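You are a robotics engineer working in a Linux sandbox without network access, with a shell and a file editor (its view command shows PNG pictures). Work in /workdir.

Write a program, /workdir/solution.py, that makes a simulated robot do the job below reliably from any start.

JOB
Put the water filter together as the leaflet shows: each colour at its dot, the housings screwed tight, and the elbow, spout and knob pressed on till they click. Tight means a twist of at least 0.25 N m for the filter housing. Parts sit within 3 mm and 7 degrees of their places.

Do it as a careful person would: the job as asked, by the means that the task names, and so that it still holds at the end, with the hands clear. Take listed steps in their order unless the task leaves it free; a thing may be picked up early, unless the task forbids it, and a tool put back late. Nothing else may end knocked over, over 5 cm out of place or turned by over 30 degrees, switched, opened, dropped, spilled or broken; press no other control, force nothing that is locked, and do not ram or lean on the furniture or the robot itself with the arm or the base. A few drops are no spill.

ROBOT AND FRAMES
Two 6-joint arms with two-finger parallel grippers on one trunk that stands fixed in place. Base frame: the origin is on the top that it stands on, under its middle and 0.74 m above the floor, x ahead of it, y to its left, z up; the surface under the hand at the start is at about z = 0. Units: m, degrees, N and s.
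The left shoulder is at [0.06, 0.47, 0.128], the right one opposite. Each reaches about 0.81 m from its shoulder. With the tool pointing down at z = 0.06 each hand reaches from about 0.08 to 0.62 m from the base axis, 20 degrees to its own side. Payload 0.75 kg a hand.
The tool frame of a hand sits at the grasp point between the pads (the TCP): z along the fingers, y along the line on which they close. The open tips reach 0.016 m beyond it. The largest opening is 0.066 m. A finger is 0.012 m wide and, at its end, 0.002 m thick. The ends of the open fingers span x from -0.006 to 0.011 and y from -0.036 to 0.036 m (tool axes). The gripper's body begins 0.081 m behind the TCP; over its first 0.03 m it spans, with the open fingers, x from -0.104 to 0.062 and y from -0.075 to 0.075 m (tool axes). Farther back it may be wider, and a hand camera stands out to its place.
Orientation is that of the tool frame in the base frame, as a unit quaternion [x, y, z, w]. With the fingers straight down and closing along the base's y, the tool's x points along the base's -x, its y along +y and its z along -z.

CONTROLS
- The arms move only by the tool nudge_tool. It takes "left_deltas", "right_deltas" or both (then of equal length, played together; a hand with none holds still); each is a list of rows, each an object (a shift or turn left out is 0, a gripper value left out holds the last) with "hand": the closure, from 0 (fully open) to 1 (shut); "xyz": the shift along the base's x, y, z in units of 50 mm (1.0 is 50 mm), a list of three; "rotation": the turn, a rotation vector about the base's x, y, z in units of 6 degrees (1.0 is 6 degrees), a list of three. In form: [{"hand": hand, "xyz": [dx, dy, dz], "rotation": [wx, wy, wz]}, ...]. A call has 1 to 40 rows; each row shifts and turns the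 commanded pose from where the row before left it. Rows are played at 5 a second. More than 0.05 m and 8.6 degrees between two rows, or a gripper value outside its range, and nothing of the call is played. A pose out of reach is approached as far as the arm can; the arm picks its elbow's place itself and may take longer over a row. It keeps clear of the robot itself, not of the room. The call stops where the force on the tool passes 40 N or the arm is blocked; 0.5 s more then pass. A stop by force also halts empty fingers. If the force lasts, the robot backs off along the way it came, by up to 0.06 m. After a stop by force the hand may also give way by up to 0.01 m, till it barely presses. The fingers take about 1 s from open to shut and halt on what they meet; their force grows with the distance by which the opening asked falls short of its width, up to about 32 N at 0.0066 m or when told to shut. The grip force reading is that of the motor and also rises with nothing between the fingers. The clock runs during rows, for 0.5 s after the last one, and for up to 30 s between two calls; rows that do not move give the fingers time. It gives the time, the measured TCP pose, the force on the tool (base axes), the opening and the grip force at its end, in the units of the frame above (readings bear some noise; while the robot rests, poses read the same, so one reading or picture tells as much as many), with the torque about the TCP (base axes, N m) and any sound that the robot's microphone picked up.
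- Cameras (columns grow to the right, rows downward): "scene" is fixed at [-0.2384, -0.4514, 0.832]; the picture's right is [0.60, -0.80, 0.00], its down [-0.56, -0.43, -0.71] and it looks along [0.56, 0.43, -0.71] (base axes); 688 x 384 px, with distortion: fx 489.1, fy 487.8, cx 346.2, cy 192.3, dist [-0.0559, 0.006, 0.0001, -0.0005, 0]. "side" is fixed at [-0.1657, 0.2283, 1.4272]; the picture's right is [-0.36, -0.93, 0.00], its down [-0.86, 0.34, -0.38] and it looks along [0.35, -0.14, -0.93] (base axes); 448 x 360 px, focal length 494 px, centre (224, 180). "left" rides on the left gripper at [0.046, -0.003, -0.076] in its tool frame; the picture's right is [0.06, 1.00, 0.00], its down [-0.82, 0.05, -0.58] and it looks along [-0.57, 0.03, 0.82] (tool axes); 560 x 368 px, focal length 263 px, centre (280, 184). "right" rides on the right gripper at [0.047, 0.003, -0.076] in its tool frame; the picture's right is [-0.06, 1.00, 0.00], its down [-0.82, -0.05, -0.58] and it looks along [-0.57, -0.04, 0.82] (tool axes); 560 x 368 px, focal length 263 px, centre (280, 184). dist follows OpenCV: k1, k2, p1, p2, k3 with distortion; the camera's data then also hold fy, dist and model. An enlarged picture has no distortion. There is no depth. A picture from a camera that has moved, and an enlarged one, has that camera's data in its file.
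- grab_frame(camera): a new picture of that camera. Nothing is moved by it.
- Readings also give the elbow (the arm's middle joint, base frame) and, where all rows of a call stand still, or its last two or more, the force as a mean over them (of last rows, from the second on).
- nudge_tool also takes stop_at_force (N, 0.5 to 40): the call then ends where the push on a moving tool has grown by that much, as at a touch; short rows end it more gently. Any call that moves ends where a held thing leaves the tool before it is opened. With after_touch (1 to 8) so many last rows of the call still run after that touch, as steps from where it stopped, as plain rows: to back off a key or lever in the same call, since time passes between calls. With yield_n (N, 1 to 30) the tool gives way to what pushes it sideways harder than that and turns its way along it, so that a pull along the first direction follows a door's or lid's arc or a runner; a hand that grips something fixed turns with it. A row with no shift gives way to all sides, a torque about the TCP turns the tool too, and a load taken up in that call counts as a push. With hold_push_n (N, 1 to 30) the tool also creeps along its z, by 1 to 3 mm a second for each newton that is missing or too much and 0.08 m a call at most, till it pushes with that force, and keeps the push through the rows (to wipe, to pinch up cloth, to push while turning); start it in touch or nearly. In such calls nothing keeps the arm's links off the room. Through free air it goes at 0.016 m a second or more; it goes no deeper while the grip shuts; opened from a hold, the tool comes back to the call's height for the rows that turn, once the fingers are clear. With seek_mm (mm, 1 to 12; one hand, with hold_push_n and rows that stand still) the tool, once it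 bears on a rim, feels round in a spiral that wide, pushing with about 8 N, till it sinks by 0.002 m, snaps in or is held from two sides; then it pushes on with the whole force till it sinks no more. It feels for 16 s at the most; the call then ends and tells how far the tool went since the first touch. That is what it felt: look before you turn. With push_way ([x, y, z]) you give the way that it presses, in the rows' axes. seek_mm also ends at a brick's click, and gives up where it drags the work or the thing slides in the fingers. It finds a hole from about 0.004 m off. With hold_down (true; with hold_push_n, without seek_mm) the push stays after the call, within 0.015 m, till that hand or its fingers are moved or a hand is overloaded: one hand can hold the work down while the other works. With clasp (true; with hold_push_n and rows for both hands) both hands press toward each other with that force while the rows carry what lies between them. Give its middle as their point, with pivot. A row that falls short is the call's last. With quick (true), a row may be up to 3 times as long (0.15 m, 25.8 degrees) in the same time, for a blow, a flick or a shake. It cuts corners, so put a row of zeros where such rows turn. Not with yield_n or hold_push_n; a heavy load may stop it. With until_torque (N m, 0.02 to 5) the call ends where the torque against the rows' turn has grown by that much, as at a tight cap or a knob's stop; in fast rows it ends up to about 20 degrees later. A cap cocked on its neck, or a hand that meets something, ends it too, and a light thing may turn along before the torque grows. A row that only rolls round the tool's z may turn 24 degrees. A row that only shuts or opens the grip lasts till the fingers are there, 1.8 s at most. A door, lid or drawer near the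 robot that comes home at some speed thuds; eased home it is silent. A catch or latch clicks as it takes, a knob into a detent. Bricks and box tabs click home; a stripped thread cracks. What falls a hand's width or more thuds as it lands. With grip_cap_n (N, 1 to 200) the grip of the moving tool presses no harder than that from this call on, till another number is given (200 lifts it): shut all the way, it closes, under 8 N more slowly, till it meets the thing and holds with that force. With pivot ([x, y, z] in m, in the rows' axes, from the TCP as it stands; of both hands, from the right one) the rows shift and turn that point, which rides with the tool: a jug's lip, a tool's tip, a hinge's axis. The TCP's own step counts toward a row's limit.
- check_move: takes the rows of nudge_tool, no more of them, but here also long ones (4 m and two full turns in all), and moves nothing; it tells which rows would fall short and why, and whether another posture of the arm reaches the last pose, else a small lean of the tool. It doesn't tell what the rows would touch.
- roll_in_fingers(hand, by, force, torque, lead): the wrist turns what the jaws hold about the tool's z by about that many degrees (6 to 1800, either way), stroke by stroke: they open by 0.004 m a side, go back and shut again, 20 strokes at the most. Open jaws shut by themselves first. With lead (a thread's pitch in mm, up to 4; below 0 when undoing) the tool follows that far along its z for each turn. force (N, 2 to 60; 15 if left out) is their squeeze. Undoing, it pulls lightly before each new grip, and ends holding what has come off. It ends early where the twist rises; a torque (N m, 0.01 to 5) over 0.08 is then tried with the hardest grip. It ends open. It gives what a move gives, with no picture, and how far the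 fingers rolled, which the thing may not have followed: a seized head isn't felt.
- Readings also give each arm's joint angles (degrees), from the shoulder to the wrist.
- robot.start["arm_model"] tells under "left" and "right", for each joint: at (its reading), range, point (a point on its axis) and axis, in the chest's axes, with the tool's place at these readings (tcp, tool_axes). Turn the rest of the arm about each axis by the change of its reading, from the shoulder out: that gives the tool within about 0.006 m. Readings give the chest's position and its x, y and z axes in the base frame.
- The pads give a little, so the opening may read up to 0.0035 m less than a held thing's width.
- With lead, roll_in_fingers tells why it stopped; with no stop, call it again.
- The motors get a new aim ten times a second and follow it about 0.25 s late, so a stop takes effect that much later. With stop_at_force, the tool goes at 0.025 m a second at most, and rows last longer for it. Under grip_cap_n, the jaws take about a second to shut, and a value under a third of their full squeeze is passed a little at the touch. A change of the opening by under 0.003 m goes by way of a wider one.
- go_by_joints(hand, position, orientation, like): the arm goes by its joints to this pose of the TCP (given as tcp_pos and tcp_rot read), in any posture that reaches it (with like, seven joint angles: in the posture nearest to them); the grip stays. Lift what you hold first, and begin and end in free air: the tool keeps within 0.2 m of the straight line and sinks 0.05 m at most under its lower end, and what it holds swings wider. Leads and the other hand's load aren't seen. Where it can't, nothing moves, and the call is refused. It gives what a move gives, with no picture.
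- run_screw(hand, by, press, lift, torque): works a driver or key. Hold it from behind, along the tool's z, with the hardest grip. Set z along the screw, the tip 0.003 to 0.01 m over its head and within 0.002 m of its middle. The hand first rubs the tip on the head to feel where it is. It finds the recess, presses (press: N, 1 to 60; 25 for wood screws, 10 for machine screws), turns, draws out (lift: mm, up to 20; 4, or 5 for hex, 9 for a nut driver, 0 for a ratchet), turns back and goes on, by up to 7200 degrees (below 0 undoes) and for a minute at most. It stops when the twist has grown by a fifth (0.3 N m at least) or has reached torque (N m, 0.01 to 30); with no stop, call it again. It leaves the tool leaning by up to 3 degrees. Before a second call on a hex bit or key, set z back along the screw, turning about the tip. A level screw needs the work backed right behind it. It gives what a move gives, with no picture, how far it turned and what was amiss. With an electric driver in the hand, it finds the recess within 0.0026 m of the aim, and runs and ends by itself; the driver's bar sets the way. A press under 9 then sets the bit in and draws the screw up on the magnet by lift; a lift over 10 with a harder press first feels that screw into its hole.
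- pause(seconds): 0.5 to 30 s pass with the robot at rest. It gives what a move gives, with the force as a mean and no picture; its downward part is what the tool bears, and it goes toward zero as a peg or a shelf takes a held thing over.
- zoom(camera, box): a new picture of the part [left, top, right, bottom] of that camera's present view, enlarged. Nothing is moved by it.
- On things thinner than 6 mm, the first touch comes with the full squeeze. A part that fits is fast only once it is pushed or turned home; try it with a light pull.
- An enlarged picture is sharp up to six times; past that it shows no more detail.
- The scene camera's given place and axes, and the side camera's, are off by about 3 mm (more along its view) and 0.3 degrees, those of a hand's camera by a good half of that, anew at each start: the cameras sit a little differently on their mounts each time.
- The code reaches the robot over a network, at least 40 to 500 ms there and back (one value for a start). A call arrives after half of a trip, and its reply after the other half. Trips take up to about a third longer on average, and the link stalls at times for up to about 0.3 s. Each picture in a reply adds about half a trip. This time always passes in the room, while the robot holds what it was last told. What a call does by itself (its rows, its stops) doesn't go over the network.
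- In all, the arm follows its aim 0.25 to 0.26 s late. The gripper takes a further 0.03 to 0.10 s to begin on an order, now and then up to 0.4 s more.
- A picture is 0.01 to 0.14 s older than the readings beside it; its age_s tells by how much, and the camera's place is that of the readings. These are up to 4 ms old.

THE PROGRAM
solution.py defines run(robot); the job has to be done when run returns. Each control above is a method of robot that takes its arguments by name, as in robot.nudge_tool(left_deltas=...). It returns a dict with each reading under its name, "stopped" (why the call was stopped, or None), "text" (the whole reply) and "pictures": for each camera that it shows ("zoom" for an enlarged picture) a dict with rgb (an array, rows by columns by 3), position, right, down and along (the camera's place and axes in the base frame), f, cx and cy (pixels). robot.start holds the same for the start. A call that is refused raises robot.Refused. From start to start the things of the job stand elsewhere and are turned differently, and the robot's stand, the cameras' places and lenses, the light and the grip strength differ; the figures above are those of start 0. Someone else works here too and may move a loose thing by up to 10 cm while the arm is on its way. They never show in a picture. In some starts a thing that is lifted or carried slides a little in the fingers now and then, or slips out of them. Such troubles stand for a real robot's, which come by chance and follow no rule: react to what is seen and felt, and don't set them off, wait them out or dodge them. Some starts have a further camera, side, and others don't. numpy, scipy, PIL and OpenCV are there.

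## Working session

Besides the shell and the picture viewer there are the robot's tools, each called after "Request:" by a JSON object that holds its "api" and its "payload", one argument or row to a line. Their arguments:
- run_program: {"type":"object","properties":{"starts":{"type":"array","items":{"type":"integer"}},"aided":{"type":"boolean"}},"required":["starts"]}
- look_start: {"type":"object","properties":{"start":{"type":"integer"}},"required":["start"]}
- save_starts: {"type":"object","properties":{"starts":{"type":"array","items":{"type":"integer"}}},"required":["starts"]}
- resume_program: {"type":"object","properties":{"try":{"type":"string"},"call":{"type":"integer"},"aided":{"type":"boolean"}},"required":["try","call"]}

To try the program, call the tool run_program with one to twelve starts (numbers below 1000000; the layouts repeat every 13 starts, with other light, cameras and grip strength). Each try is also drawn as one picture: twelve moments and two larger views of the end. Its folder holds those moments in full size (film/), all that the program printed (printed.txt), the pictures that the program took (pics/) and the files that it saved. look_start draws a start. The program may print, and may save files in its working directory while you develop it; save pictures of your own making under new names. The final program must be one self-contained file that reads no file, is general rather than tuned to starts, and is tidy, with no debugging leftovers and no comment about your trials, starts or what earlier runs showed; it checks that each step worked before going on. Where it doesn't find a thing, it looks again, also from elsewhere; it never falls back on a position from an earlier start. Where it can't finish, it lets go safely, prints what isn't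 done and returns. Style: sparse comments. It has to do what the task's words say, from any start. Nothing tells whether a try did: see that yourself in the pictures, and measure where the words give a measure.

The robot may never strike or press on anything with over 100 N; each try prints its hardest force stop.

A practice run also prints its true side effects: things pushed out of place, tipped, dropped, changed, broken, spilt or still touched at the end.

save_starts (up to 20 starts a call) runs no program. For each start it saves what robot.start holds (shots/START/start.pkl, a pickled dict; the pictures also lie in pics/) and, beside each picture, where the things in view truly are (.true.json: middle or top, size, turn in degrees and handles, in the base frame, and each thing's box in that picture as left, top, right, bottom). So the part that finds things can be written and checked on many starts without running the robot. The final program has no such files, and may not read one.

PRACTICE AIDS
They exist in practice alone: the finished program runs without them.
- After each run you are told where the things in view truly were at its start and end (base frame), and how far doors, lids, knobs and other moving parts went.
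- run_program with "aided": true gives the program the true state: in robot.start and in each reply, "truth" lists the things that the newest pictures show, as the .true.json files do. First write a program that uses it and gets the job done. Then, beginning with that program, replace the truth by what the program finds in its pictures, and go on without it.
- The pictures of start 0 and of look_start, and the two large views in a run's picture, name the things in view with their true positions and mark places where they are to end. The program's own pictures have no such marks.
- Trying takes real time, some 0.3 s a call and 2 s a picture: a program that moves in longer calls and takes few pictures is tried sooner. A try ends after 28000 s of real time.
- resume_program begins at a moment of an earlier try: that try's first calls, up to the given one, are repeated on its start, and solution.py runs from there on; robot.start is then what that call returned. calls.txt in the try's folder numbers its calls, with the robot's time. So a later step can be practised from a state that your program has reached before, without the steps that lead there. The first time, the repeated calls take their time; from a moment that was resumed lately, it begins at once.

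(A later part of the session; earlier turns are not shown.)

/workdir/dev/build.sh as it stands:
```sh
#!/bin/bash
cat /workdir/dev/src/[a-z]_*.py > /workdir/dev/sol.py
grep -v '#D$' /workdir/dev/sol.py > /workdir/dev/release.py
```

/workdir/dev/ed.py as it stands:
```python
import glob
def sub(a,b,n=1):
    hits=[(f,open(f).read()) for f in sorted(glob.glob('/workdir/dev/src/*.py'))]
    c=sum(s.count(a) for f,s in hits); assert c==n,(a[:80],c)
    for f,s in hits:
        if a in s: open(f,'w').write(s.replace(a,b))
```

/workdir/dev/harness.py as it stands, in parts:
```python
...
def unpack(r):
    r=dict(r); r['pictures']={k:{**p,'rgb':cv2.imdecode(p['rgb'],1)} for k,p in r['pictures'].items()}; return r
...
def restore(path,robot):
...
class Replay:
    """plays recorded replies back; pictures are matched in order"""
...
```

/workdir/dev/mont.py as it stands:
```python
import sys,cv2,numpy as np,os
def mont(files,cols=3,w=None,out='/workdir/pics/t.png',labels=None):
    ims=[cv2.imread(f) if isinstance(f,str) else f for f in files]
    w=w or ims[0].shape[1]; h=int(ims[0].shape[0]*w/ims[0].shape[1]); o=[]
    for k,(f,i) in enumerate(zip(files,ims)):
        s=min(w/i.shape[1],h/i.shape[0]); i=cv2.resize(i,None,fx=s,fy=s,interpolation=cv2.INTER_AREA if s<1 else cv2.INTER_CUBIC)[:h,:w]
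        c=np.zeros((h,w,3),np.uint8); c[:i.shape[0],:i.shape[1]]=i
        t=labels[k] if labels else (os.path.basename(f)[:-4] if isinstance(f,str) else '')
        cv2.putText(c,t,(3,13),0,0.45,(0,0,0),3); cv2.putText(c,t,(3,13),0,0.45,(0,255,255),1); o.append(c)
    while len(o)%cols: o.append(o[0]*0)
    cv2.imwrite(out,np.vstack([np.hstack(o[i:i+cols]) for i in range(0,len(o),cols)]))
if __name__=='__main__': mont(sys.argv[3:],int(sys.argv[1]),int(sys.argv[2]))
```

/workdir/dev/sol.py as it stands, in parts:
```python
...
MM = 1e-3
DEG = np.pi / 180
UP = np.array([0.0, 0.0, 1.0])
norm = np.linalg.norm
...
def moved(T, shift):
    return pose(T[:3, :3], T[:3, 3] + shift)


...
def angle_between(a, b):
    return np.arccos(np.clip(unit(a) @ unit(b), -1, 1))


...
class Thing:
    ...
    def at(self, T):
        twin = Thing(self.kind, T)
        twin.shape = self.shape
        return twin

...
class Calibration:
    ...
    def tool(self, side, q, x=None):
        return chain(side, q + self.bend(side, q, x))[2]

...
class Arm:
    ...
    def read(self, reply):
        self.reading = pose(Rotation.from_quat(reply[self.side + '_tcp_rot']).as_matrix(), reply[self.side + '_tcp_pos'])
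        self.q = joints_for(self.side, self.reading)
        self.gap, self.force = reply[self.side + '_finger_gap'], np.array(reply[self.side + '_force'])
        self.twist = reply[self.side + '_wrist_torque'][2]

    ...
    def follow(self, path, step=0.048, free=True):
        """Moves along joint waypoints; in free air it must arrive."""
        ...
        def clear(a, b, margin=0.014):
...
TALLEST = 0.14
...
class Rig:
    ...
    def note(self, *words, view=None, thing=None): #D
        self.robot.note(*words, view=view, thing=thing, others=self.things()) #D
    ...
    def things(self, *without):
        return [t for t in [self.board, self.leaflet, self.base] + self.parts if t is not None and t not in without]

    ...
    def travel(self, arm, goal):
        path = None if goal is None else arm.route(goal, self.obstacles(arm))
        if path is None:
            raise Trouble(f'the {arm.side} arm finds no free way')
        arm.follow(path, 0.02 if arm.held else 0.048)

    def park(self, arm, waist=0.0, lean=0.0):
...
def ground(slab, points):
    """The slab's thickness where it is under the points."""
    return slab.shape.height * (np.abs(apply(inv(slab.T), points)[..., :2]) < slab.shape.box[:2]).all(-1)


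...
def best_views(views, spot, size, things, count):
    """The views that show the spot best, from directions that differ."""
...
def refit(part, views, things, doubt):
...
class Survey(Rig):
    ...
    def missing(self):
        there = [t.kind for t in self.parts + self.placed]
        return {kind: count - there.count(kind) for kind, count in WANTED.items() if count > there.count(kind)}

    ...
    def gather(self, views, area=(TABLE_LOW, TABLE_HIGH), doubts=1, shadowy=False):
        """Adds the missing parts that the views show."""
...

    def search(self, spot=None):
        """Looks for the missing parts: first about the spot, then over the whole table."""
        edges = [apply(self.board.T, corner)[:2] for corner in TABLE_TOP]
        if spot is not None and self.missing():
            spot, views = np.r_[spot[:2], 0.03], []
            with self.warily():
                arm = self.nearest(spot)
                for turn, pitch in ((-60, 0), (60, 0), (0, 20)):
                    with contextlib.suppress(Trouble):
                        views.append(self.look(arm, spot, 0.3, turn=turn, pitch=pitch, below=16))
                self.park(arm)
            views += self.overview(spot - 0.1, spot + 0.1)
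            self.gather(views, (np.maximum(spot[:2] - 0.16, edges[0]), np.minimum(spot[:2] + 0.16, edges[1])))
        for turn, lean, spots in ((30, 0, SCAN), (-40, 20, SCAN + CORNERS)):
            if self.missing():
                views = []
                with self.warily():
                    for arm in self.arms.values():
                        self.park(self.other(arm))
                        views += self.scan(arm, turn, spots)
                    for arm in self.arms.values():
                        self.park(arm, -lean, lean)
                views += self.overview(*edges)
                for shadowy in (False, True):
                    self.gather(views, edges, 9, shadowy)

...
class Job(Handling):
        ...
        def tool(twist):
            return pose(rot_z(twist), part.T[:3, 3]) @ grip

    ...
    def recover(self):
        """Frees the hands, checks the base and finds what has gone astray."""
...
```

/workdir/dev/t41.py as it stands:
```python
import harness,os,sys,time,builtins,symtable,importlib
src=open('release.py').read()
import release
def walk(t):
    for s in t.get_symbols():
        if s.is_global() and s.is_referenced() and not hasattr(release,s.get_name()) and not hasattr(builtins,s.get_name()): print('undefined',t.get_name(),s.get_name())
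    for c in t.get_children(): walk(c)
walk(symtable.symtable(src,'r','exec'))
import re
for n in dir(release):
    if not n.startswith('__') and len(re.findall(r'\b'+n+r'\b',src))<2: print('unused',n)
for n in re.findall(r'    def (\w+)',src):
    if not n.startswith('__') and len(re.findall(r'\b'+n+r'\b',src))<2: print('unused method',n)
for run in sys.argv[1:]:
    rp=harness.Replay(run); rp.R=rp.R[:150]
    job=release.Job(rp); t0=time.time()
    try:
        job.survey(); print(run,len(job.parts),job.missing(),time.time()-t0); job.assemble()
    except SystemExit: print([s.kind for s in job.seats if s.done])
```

View /workdir/pics/t.png

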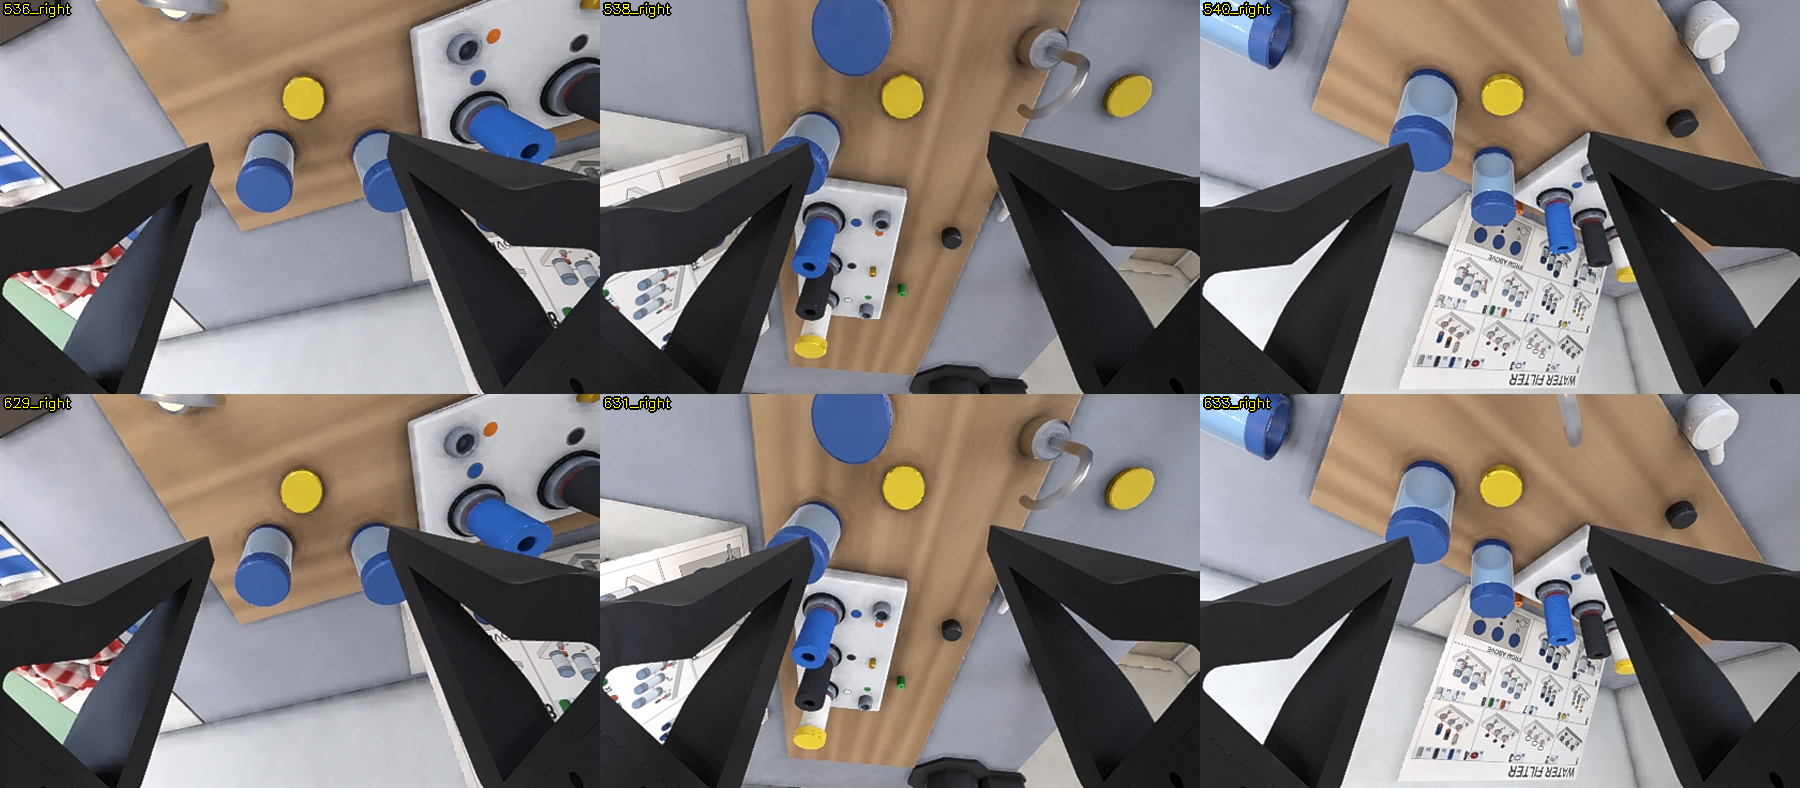

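```bash
cd /workdir/dev; cat > e.py <<'EOF'
from ed import sub
sub("""        arm.follow(path, 0.02 if arm.held else 0.048)
""","""        aloft = not arm.held and self.calibration.tool(arm.side, goal)[2, 3] > TALLEST
        arm.follow(path, 0.048 if aloft else 0.02)
""")
sub("""    def search(self, spot=None):
""","""    def review(self, views, spot):
        \"\"\"Forgets those tall parts about the spot that the views no longer show in their places.\"\"\"
        for part in [t for t in self.parts if t.shape.height > 0.03 and not ground(self.base, t.centre)]:
            others = self.things(part)
            best = best_views(views, part.centre, part.shape.radius, others, 4)
            if norm((part.centre - spot)[:2]) < 0.18 and len(best) > 1:
                seen = part.at(part.T)
                refit(seen, best, others, 2.5 * MM)
                self.note('review', part.kind, seen.score, sum(map(len, seen.edges)), (seen.centre - part.centre) * 1e3) #D
                if seen.score < 0.7 * part.shape.least and sum(map(len, seen.edges)) > 80:
                    self.parts.remove(part)

    def search(self, spot=None):
""")
sub("""            self.gather(views, (np.maximum(spot[:2] - 0.16""","""            self.review(views, spot)
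            self.gather(views, (np.maximum(spot[:2] - 0.16""")
EOF
python e.py && ./build.sh; grep -n "^def fit" -A48 src/d_view.py; cd ../runs; grep -H TROUBLE 039_start*/out.txt 041_start4[0-8]/out.txt 041_start50/out.txt | sed 's/\[.*//; s/.out.txt:/ /' | cut -c1-80
```

```text
237:def fit(thing, views, others, reach, spread=FREE, anchor=None, axes=np.eye(3), doubt=1e-6, hunt=0.0, make=Edges):
238-    """Moves the thing, by up to reach, onto its edges in the views; sets its score and returns the information
239-    about its pose. It may stray from the anchor by spread, along and about the axes; each view by doubt."""
240-    pivot = thing.shape.middle
241-    anchor = (thing.T if anchor is None else anchor) @ pose(None, pivot)
242-    turn = np.kron(np.eye(2), axes.T @ thing.T[:3, :3])
243-    prior = turn.T @ np.diag(1 / np.asarray(spread) ** 2) @ turn
244-    info, thing.score, thing.edges = np.zeros((6, 6)), 0.0, []
245-    offsets = {view: np.zeros(2) for view in views}
246-    for stage, share in enumerate((1, 0.7, 0.4, 0.2, 0)):
247-        if stage in (0, 2, 4):
248-            sets = [e for e in (make(view, thing, others) for view in views) if len(e) > 7]
249-        if not sets:
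250-            return info
251-        for e in sets:
252-            if hunt and stage == 0:
253-                offsets[e.view] = e.best_shift(hunt)[0]
254-            e.blur = max(1.0, 0.45 * MM * e.scale)
255-            e.reach = max(reach * share * e.scale, 2 + e.blur)
256-            e.search(thing.T, offsets[e.view], e.reach)
257-        for _ in range(3):
258-            info, pull, links = np.zeros((6, 6)), np.zeros(6), []
259-            for e in sets:
260-                miss, J = e.linearise(thing.T, pivot)
261-                e.miss = miss - e.normal @ offsets[e.view]
262-                weight = e.weight / (1 + (e.miss / (0.3 * e.reach)) ** 2) ** 2 / (0.3 * e.reach) ** 2
263-                rows = np.c_[J, miss, e.normal]
264-                sums = (rows.T * weight) @ rows
265-                links.append(np.linalg.solve(sums[7:, 7:] + np.eye(2) / (doubt * e.scale) ** 2, sums[7:, :7]))
266-                sums = sums[:6, :7] - sums[:6, 7:] @ links[-1]
267-                info, pull = info + sums[:, :6], pull + sums[:, 6]
268-            middle = thing.T @ pose(None, pivot)
269-            step = np.linalg.solve(info + prior, pull + prior @ log_pose(inv(middle) @ anchor))
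270-            thing.T = middle @ exp_pose(step) @ pose(None, -pivot)
271-            for e, link in zip(sets, links):
272-                offsets[e.view] = link[:, 6] - link[:, :6] @ step
273-    for e in sets:
274-        e.hits = (e.weight * np.exp(-0.5 * (e.miss / e.blur) ** 2)).sum()
275-    thing.edges, thing.score = sets, sum(e.hits for e in sets) / (sum(map(len, sets)) + 5 * len(views))
276-    return info
277-
278-
279-class FingerEdges(Edges):
280-    """The outline of the open fingers' ends, in the tool's frame."""
281-
282-    def __init__(self, view, tool, others):
283-        corners = np.array([(17.3, 9.8, -20), (7.2, 0.3, 16), (-2.2, 0, 16), (-14.7, 3.2, -20)]) * MM + [0, tool.gap / 2 + 0.5 * MM, 0]
284-        points, normals = [], []
285-        for sign in (1, -1):
039_start26 342@441 TROUBLE the washer does not go in 
039_start28 382@397 TROUBLE the left arm was stopped: stopped in row 13 (left ha
039_start29 413@547 TROUBLE the sediment cartridge is not where it was 
039_start30 1010@1366 TROUBLE the elbow does not click 
039_start31 151@210 TROUBLE the seal is not where it was 
039_start33 299@326 TROUBLE the sediment cartridge is not where it was 
039_start33 957@1257 TROUBLE the right arm was stopped: stopped in row 1 (right 
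039_start34 1092@1322 TROUBLE the spout is not where it was 
039_start35 1284@1708 TROUBLE the knob does not click 
039_start35 1306@1739 TROUBLE the knob is not where it was 
041_start40 430@439 TROUBLE the cap is not where it was 
041_start40 518@529 TROUBLE test drop 
041_start41 77@108 TROUBLE the seal is not where it was 
041_start41 973@1306 TROUBLE test drop 
041_start42 320@511 TROUBLE test drop 
041_start42 360@574 TROUBLE the sediment cartridge is not where it was 
041_start43 772@1050 TROUBLE no grip on the housing is within reach 
041_start43 1073@1465 TROUBLE test drop 
041_start44 115@141 TROUBLE the seal is not where it was 
041_start44 1049@1335 TROUBLE test drop 
041_start45 391@483 TROUBLE test drop 
041_start45 425@519 TROUBLE no grip on the carbon cartridge is within reach 
041_start46 167@207 TROUBLE the seal is not in its seat 
041_start46 427@484 TROUBLE the cap is not where it was 
041_start46 1029@1385 TROUBLE test drop 
041_start47 207@239 TROUBLE the washer is not where it was 
041_start47 475@543 TROUBLE test drop 
041_start47 939@1185 TROUBLE no grip on the housing is within reach 
041_start48 173@199 TROUBLE the right arm was stopped: stopped in row 27 (right 
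041_start48 256@284 TROUBLE test drop 
041_start48 983@1116 TROUBLE the housing does not go in 
041_start48 1074@1193 TROUBLE the housing does not go in 
041_start48 1176@1280 TROUBLE the housing does not go in 
041_start48 1268@1360 TROUBLE the housing does not go in 
041_start48 1303@1401 TROUBLE the right arm was stopped: stopped in row 7 (right
041_start48 1338@1447 TROUBLE the housing is not where it was 
041_start48 1684@1865 TROUBLE the knob is the other way up 
041_start50 89@116 TROUBLE test drop 
041_start50 609@666 TROUBLE the right arm was stopped: stopped in row 14 (right 
041_start50 1072@1342 TROUBLE test drop 
```

```bash
cd /workdir/dev; cat > t42.py <<'EOF'
import sol,harness,os,sys,traceback,io,contextlib,re,numpy as np
from sol import *
os.makedirs('/tmp/rp',exist_ok=True); os.chdir('/tmp/rp')
res=[]
def review(self,views,spot):
    for part in [t for t in self.parts if t.shape.height > 0.03 and not ground(self.base, t.centre)]:
        if norm((part.centre-spot)[:2])>0.18: continue
        row=[]
        for shift in ((0,0,0),(.03,0,0),(0,.06,0),(-.05,-.05,0)):
            seen=part.at(moved(part.T,np.array(shift))); others=self.things(part)
            best=best_views(views,seen.centre,part.shape.radius,others,4)
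            refit(seen,best,others,2.5*MM); row.append(f'{seen.score/part.shape.least:.2f}/{sum(map(len,seen.edges))}/{len(best)}')
        res.append(f'{part.kind} tilt {angle_between(part.axis,UP)/DEG:.0f} d {norm((part.centre-spot)[:2]):.2f}  '+'  '.join(row))
    raise SystemExit
sol.Survey.review=review
for run in sys.argv[1:]:
    ns=[int(m) for m in re.findall(r'^(\d+)@\d+ TROUBLE',open(f'/workdir/runs/{run}/out.txt').read(),re.M)][:3]
    rp=harness.Replay(run); full=rp.R
    for n in ns:
        rp.R=full[:n+70]; j=n
        while 'left_tcp_pos' not in full[j][2]: j-=1
        rp.start=harness.unpack(full[j][2]); rp.i=n
        rec=harness.Rec(rp); out=io.StringIO(); res.clear()
        with contextlib.redirect_stdout(out):
            try:
                job=harness.restore(f'{run}/ck/c{n}',rec); rp.i=n
                job.recover()
            except SystemExit: pass
            except Exception: res.append(traceback.format_exc()[-200:])
        for r in res: print(run,n,r,flush=True)
EOF
(timeout 500 python t42.py 039_start{26,28,29,31,33,34} 041_start{40,41,42} > /tmp/a.txt 2>&1 & timeout 500 python t42.py 041_start{43,44,45,46,47,48,49,50,51} > /tmp/b.txt 2>&1; wait); cat /tmp/a.txt /tmp/b.txt
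```

```text
039_start33 299 carbon cartridge tilt 1 d 0.09  1.85/326/4  0.19/290/4  0.21/285/3  0.15/279/4
039_start33 957 elbow tilt 0 d 0.16  1.71/414/4  0.27/319/3  0.07/366/4  0.07/388/4
039_start33 957 spout tilt 0 d 0.15  1.51/265/3  0.79/351/4  0.62/364/4  0.68/197/3
041_start40 430 housing tilt 0 d 0.14  1.58/139/2  0.28/127/2  0.16/88/1  0.07/0/0
041_start40 430 housing tilt 0 d 0.11  1.34/70/1  0.31/111/2  0.22/175/3  0.22/113/1
041_start41 77 mineral cartridge tilt 0 d 0.17  2.10/109/1  0.15/109/1  0.10/116/1  0.14/143/2
041_start43 772 spout tilt 0 d 0.16  1.49/245/3  0.59/236/3  0.77/150/3  0.52/112/1
041_start48 173 housing tilt 0 d 0.10  1.50/238/3  0.36/264/3  0.15/302/4  0.20/163/2
041_start48 256 carbon cartridge tilt 0 d 0.13  1.75/378/4  0.14/397/4  0.13/340/4  0.24/173/2
041_start48 256 sediment cartridge tilt 1 d 0.15  1.69/232/2  0.22/226/2  0.10/159/2  0.12/157/2
041_start50 89 sediment cartridge tilt 0 d 0.09  1.68/292/3  0.19/374/4  0.09/221/2  0.14/181/2
041_start50 609 lse 0.02)
    ~~~~~~~~~~^^^^^^^^^^^^^^^^^^^^^^^^^^^^^^^^
  File "/workdir/dev/sol.py", line 870, in follow
    raise Trouble(f'the {self.side} arm falls short')
sol.Trouble: the right arm falls short

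041_start51 553 elbow tilt 0 d 0.17  1.73/150/2  0.21/146/2  0.07/211/2  0.15/73/1
041_start51 677 elbow tilt 0 d 0.17  1.77/151/2  0.20/142/2  0.07/212/2  0.16/73/1
```

```bash
cd /workdir/dev; cat > e.py <<'EOF'
from ed import sub
sub("""        for part in [t for t in self.parts if t.shape.height > 0.03 and not ground(self.base, t.centre)]:
            others = self.things(part)
            best = best_views(views, part.centre, part.shape.radius, others, 4)
            if norm((part.centre - spot)[:2]) < 0.18 and len(best) > 1:
                seen = part.at(part.T)
                refit(seen, best, others, 2.5 * MM)
                self.note('review', part.kind, seen.score, sum(map(len, seen.edges)), (seen.centre - part.centre) * 1e3) #D
                if seen.score < 0.7 * part.shape.least and sum(map(len, seen.edges)) > 80:
                    self.parts.remove(part)
""","""        near = [t for t in self.parts if norm((t.centre - spot)[:2]) < 0.2 and not ground(self.base, t.centre)]
        for part in [t for t in near if t.shape.height > 0.03]:
            seen, others = part.at(part.T), self.things(part)
            refit(seen, best_views(views, part.centre, part.shape.radius, others, 4), others, 2.5 * MM)
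            self.note('review', part.kind, seen.score, sum(map(len, seen.edges)), (seen.centre - part.centre) * 1e3) #D
            if seen.score < 0.8 * part.shape.least and sum(map(len, seen.edges)) > 80:
                self.parts.remove(part)
""")
EOF
python e.py && ./build.sh; cat > t43.py <<'EOF'
import sol,harness,os,sys,traceback,io,contextlib,re,numpy as np
from sol import *
os.makedirs('/tmp/rp',exist_ok=True); os.chdir('/tmp/rp')
for run,n,shift in (('041_start48',173,(.06,.04,0)),('041_start40',430,(.05,.05,0)),('039_start33',957,(0,0,0)),('041_start50',609,(0,0,0)),('041_start42',320,(0,0,0))):
    rp=harness.Replay(run); full=rp.R
    rp.R=full[:n+70]; j=n
    while 'left_tcp_pos' not in full[j][2]: j-=1
    rp.start=harness.unpack(full[j][2]); rp.i=n
    rec=harness.Rec(rp); print('==',run,n)
    try:
        job=harness.restore(f'{run}/ck/c{n}',rec); rp.i=n
        hs=[t for t in job.parts if t.kind=='housing' and t is not job.busy]
        if hs:
            h=min(hs,key=lambda t:norm(t.centre-job.busy.centre)); print('housing at',h.centre); h.T=moved(h.T,np.array(shift))
        job.recover(); print('missing',job.missing())
    except SystemExit: print('end of record')
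    except Exception: print(traceback.format_exc()[-900:])
EOF
timeout 500 python t43.py 2>&1 | grep -v ' trim \| low ' | cut -c1-170; grep -v ' trim \|  low \|  turn\|^ck' ../runs/041_start50/out.txt | grep -A6 '^609@' | cut -c1-150; sed -n '609,622p' ../runs/041_start50/calls.txt | tr '\n' ';'
```

```text
== 041_start48 173
housing at [ 0.454 -0.172  0.056]
187@216[1] base 0.61 0.73 [0.1,0.2,0.1] [0.405,0.018,-1.559]
188@216[2] seated seal 0.20 [0.1,0.5,2.6] [3.8,2.7,0.4]
196@227 review housing 0.09 304 [-0.,-5.,0.2]
196@227 found housing 0.68 [454.5,-171.4,56.] 0.11
196@227 found seal 0.78 [441.1,-65.6,47.] 18.31
199@230[3] base 0.61 6.94 [0.,0.3,0.5] [0.405,0.018,-1.558]
200@230[4] seated seal 0.58 [0.279,-0.753,-0.996] [-0.6,-0.5,-0.]
200@230 DONE seal
203@232[5] base 0.64 2.56 [0.1,-0.,-0.1] [0.405,0.017,-1.559]
204@232[6] seated seal 0.58 [0.2,0.5,-0.6] [-0.3,-0.3,-0.]
204@232 DONE seal
missing {}
== 041_start40 430
housing at [ 0.45  -0.423  0.045]
449@457 review housing 0.73 276 [-0.2,2.,0.7]
449@457 review housing 0.71 139 [-1.3,-0.4,0.3]
449@457 review housing 0.12 204 [-3.6,1.9,0.1]
449@457 found housing 0.60 [449.8,-423.6,44.7] 0.14
449@457 found cap 0.60 [582.4,-299.9,5.7] 0.07
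missing {}
== 039_start33 957
977@1283 review elbow 0.77 414 [-1.3,-1.,-0.3]
977@1283 review spout 0.78 265 [0.994,-1.354,-0.772]
977@1283 found check valve 0.34 [153.5,-221.6,5.5] 91.37
missing {}
== 041_start50 609
housing at [ 0.448 -0.175  0.057]
619@676 ASTRAY [-1.4,12.5,-0.2] [-0.,0.3,20.] [-5.7,-3.1,-3.5]
621@676 ASTRAY [-1.4,12.5,-0.2] [-0.,0.3,20.] [-5.7,-3.1,-3.5]
623@676 ASTRAY [-28.,-38.,2.6] [-0.1,0.6,-80.1] [-5.7,-3.1,-3.5]
625@676 ASTRAY [-28.,-38.,2.6] [-0.1,0.6,-80.1] [-5.7,-3.1,-3.5]
627@676 ASTRAY [52.7,-65.,24.7] [-5.3,-19.1,-40.8] [-5.7,-3.1,-3.5]
629@676 ASTRAY [52.7,-65.,24.7] [-5.3,-19.1,-40.8] [-5.7,-3.1,-3.5]
631@676 ASTRAY [73.9,-291.9,-55.1] [-1.8,-0.4,-1.7] [-5.7,-3.1,-3.5]
633@676 ASTRAY [73.9,-291.9,-55.1] [-1.8,-0.4,-1.7] [-5.7,-3.1,-3.5]
Traceback (most recent call last):
  File "/workdir/dev/t43.py", line 15, in <module>
    job.recover(); print('missing',job.missing())
    ~~~~~~~~~~~^^
  File "/workdir/dev/sol.py", line 2299, in recover
    self.search(spot)
    ~~~~~~~~~~~^^^^^^
  File "/workdir/dev/sol.py", line 1558, in search
    self.park(arm)
    ~~~~~~~~~^^^^^
  File "/workdir/dev/sol.py", line 1090, in park
    self.travel(arm, goal)
    ~~~~~~~~~~~^^^^^^^^^^^
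  File "/workdir/dev/sol.py", line 1085, in travel
    arm.follow(path, 0.048 if aloft else 0.02)
    ~~~~~~~~~~^^^^^^^^^^^^^^^^^^^^^^^^^^^^^^^^
  File "/workdir/dev/sol.py", line 870, in follow
    raise Trouble(f'the {self.side} arm falls short')
sol.Trouble: the right arm falls short

== 041_start42 320
housing at [ 0.445 -0.174  0.056]
335@527[1] base 0.66 0.33 [0.1,-0.1,-0.1] [0.4,0.016,-1.576]
336@527[2] seated sediment cartridge 0.15 [-3.,-0.9,0.6] [-1.4,5.5,0.]
344@544 found sediment cartridge 0.68 [389.3,198.3,30.2] 90.50
347@548[3] base 0.60 1.85 [0.2,0.2,-0.] [0.4,0.016,-1.576]
348@548[4] seated washer 0.36 [-0.,-0.7,0.7] [-1.1,0.3,-0.]
348@548 DONE washer
351@552[5] base 0.63 0.71 [-0.,0.,0.] [0.4,0.016,-1.577]
352@552[6] seated washer 0.42 [-0.3,-0.5,0.6] [-0.6,0.1,0.]
352@552 DONE washer
356@561[7] base 0.66 3.18 [0.2,0.3,-0.3] [0.4,0.017,-1.575]
357@561[8] seated washer 0.47 [0.495,-0.653,1.378] [-0.8,-0.6,-0.]
357@561 DONE washer
missing {}
609@666 TROUBLE the right arm was stopped: stopped in row 14 (right hand): the held thing left the tool; the commanded pose is now the measured one [3
624@683 found housing 0.66 [564.,-238.8,27.6] 89.86
624@683 PLAN housing [0.,31.] right True 1.46 29.02 29.00 [448.1,-174.6,56.6]
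628@689[107] sight housing 0.81 [-0.5,0.7,0.2] z 12.33 tilt 0.21
631@690[108] sight housing 0.74 [0.303,-0.672,0.07] z 12.40 tilt 0.20
638@698 grip -0.59 [1.9,1.7,-0.6] [2.,1.3,-0.7] gap 52.80 32.90
642@703[109] held housing 0.79 [-0.2,-0.3,0.3] [-0.3,0.1,0.]
609 666.5 s go_by_joints;610 667.2 s go_by_joints;611 668.2 s nudge_tool;612 669.7 s nudge_tool;613 670.5 s nudge_tool;614 671.3 s go_by_joints;615 672.8 s nudge_tool;616 674.4 s nudge_tool;617 676.0 s nudge_tool;618 676.1 s grab_frame;619 678.8 s nudge_tool;620 678.9 s grab_frame;621 680.8 s nudge_tool;622 680.9 s grab_frame;
```

```bash
cd /workdir/runs; grep -H 'seated elbow\|seated spout\|seated knob' 039_start*/out.txt 041_start*/out.txt | sed 's/.out.txt:[^ ]* seated//' | sort -k2,2 -s | cut -c1-100
```

```text
039_start26 elbow 0.57 [-0.2,0.2,-0.4] [0.262,0.092,-1.368]
039_start27 elbow 0.62 [-0.5,0.2,1.1] [0.421,0.163,0.952]
039_start28 elbow 0.59 [0.,0.6,0.] [0.84,-0.807,-1.328]
039_start29 elbow 0.63 [-1.,0.5,1.7] [0.327,0.512,0.627]
039_start30 elbow 0.61 [-0.8,-0.2,-0.8] [0.2,0.2,-2.7]
039_start31 elbow 0.62 [-0.4,0.1,-0.5] [0.2,0.1,-1.7]
039_start32 elbow 0.58 [-0.6,0.2,-0.3] [0.6,0.5,2.3]
039_start33 elbow 0.62 [-0.7,-0.3,-0.6] [0.3,0.1,-3.5]
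039_start34 elbow 0.61 [-0.7,-0.3,-0.6] [0.2,0.,-0.6]
039_start35 elbow 0.60 [-0.3,0.1,-0.5] [0.1,0.1,-2.5]
039_start36 elbow 0.57 [-0.7,0.,0.5] [0.75,0.663,0.661]
039_start37 elbow 0.62 [-0.6,-0.,-0.6] [0.2,0.1,-3.1]
041_start40 elbow 0.60 [-0.4,-0.4,0.2] [0.551,0.592,0.296]
041_start41 elbow 0.59 [-0.4,-0.1,-0.2] [0.417,-0.224,-0.797]
041_start42 elbow 0.60 [-0.6,0.2,0.4] [1.075,0.147,0.299]
041_start43 elbow 0.59 [-1.1,0.3,1.5] [0.261,0.852,0.658]
041_start44 elbow 0.60 [-0.5,-0.1,-0.7] [0.1,0.1,-2.6]
041_start46 elbow 0.59 [-0.4,-0.1,-0.5] [0.442,0.311,-0.869]
041_start47 elbow 0.61 [-0.4,0.1,-0.4] [0.5,0.,-3.8]
041_start48 elbow 0.60 [-0.4,0.2,-0.6] [0.3,0.2,-2.1]
041_start50 elbow 0.60 [-0.6,-0.1,-1.2] [0.3,0.2,-1.8]
039_start26 knob 0.56 [-0.9,-0.,-0.9] [-0.6,4.,-0.2]
039_start27 knob 0.56 [-1.2,-0.2,-1.] [-1.6,3.9,0.6]
039_start28 knob 0.56 [-1.4,0.2,-1.8] [0.8,4.5,0.]
039_start29 knob 0.62 [-1.2,0.4,-1.5] [0.,4.1,0.]
039_start30 knob 0.67 [-0.2,0.,-1.] [-0.6,0.6,0.]
039_start31 knob 0.57 [-1.4,1.1,-2.] [2.1,4.3,-0.8]
039_start32 knob 0.62 [-1.3,0.3,-1.4] [-1.,4.2,-0.]
039_start33 knob 0.56 [-0.7,-0.,-1.4] [-1.7,2.1,0.]
039_start34 knob 0.55 [-1.,0.2,-1.5] [-0.3,3.7,-0.4]
039_start35 knob 0.57 [-0.9,0.5,-1.5] [0.1,3.2,-0.2]
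039_start36 knob 0.51 [0.214,-0.885,-1.255] [-4.6,-1.,-0.8]
039_start37 knob 0.61 [-1.1,0.3,-1.4] [0.2,4.,-0.4]
041_start40 knob 0.50 [-1.,-0.4,-1.] [-2.5,3.4,0.1]
041_start41 knob 0.61 [-1.5,0.5,-1.5] [1.,4.3,0.1]
041_start42 knob 0.58 [-1.2,1.6,-2.8] [2.3,3.9,-0.4]
041_start43 knob 0.59 [-0.9,1.3,-2.1] [2.3,3.4,-0.2]
041_start44 knob 0.49 [-1.4,0.5,-1.2] [1.,4.1,-0.]
041_start46 knob 0.48 [-1.2,0.5,-1.2] [1.8,4.1,-0.4]
041_start47 knob 0.61 [-1.4,0.3,-1.8] [-1.,5.1,0.]
041_start48 knob 0.56 [-1.,1.,-1.8] [2.8,2.8,-0.1]
041_start50 knob 0.62 [-1.2,0.3,-1.3] [0.6,3.8,-0.1]
039_start26 spout 0.78 [0.7,0.8,-2.5] [0.215,-0.357,0.254]
039_start27 spout 0.78 [1.6,1.6,-2.3] [1.09,-1.011,0.314]
039_start28 spout 0.80 [0.4,0.1,-2.1] [0.,-0.1,-0.2]
039_start29 spout 0.82 [-0.3,-0.4,-0.6] [-0.2,0.4,3.4]
039_start30 spout 0.73 [-0.5,-0.3,-1.7] [-0.2,0.5,0.3]
039_start31 spout 0.77 [1.1,0.8,-2.4] [0.44,-0.578,0.183]
039_start32 spout 0.61 [0.1,0.,-0.8] [-0.5,0.8,-0.4]
039_start33 spout 0.81 [1.3,1.5,-2.5] [0.622,-0.513,-0.526]
039_start34 spout 0.52 [-0.4,-0.2,-0.8] [0.63,0.408,0.88]
039_start35 spout 0.82 [1.3,0.9,-1.9] [0.436,-0.914,-0.362]
039_start36 spout 0.79 [1.5,0.7,-2.] [0.469,-0.862,-1.068]
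039_start37 spout 0.78 [1.,0.9,-2.5] [0.728,-0.559,0.138]
041_start40 spout 0.61 [0.1,0.3,-1.] [-0.5,0.7,0.7]
041_start41 spout 0.77 [1.,0.9,-2.4] [0.545,-0.621,0.118]
041_start42 spout 0.81 [-0.6,-0.3,-0.7] [-0.1,0.7,4.5]
041_start43 spout 0.76 [-0.4,-0.3,-1.4] [-0.2,0.6,0.6]
041_start44 spout 0.77 [0.912,0.272,-1.481] [0.372,-0.598,0.941]
041_start46 spout 0.79 [1.1,1.2,-2.4] [0.455,-0.281,0.528]
041_start47 spout 0.80 [-0.4,-0.4,-0.8] [-0.3,0.7,-2.4]
041_start48 spout 0.79 [1.4,1.4,-2.3] [0.935,-1.002,0.543]
041_start50 spout 0.82 [0.9,1.2,-2.8] [0.578,-0.373,-1.498]
```

```bash
cd /workdir/dev; python - <<'EOF'
import glob,os,subprocess
fs=[]
for s in range(52,64):
    p=sorted([f for f in glob.glob(f'../runs/042_start{s}/pics/*.png') if 'zoom' not in f],key=lambda p:int(os.path.basename(p).split('_')[0]))
    fs.append(p[-1])
subprocess.run(['python','mont.py','4','480']+fs)
EOF
```

```text
(no output)
```

View /workdir/pics/t.png

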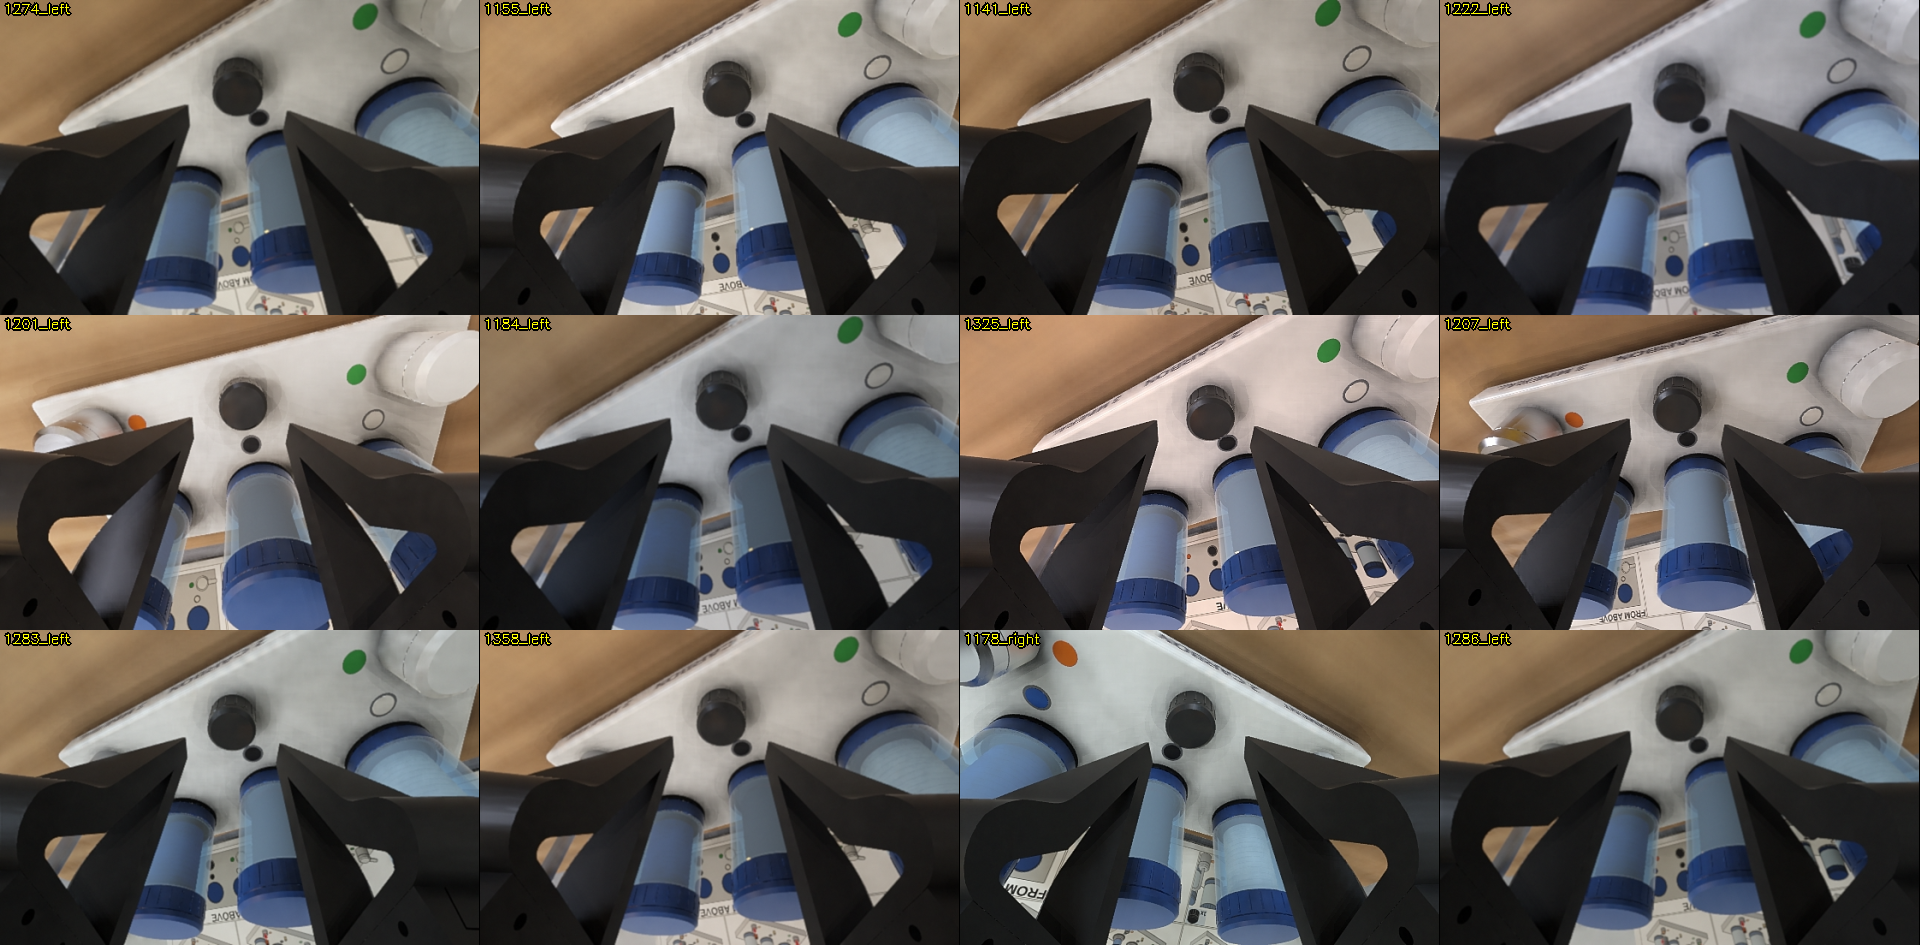

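```bash
cd /workdir/dev; diff ../release_042.py release.py; timeout 400 python t41.py 039_start31 2>&1 | grep -v 'undefined top'; cp release.py ../solution.py; cp release.py ../release_043.py
```

```text
1076c1076,1077
<         arm.follow(path, 0.02 if arm.held else 0.048)
---
>         aloft = not arm.held and self.calibration.tool(arm.side, goal)[2, 3] > TALLEST
>         arm.follow(path, 0.048 if aloft else 0.02)
1527a1529,1537
>     def review(self, views, spot):
>         """Forgets those tall parts about the spot that the views no longer show in their places."""
>         near = [t for t in self.parts if norm((t.centre - spot)[:2]) < 0.2 and not ground(self.base, t.centre)]
>         for part in [t for t in near if t.shape.height > 0.03]:
>             seen, others = part.at(part.T), self.things(part)
>             refit(seen, best_views(views, part.centre, part.shape.radius, others, 4), others, 2.5 * MM)
>             if seen.score < 0.8 * part.shape.least and sum(map(len, seen.edges)) > 80:
>                 self.parts.remove(part)
> 
1539a1550
>             self.review(views, spot)
039_start31 20 {} 27.18303346633911
['seal', 'seal']
```

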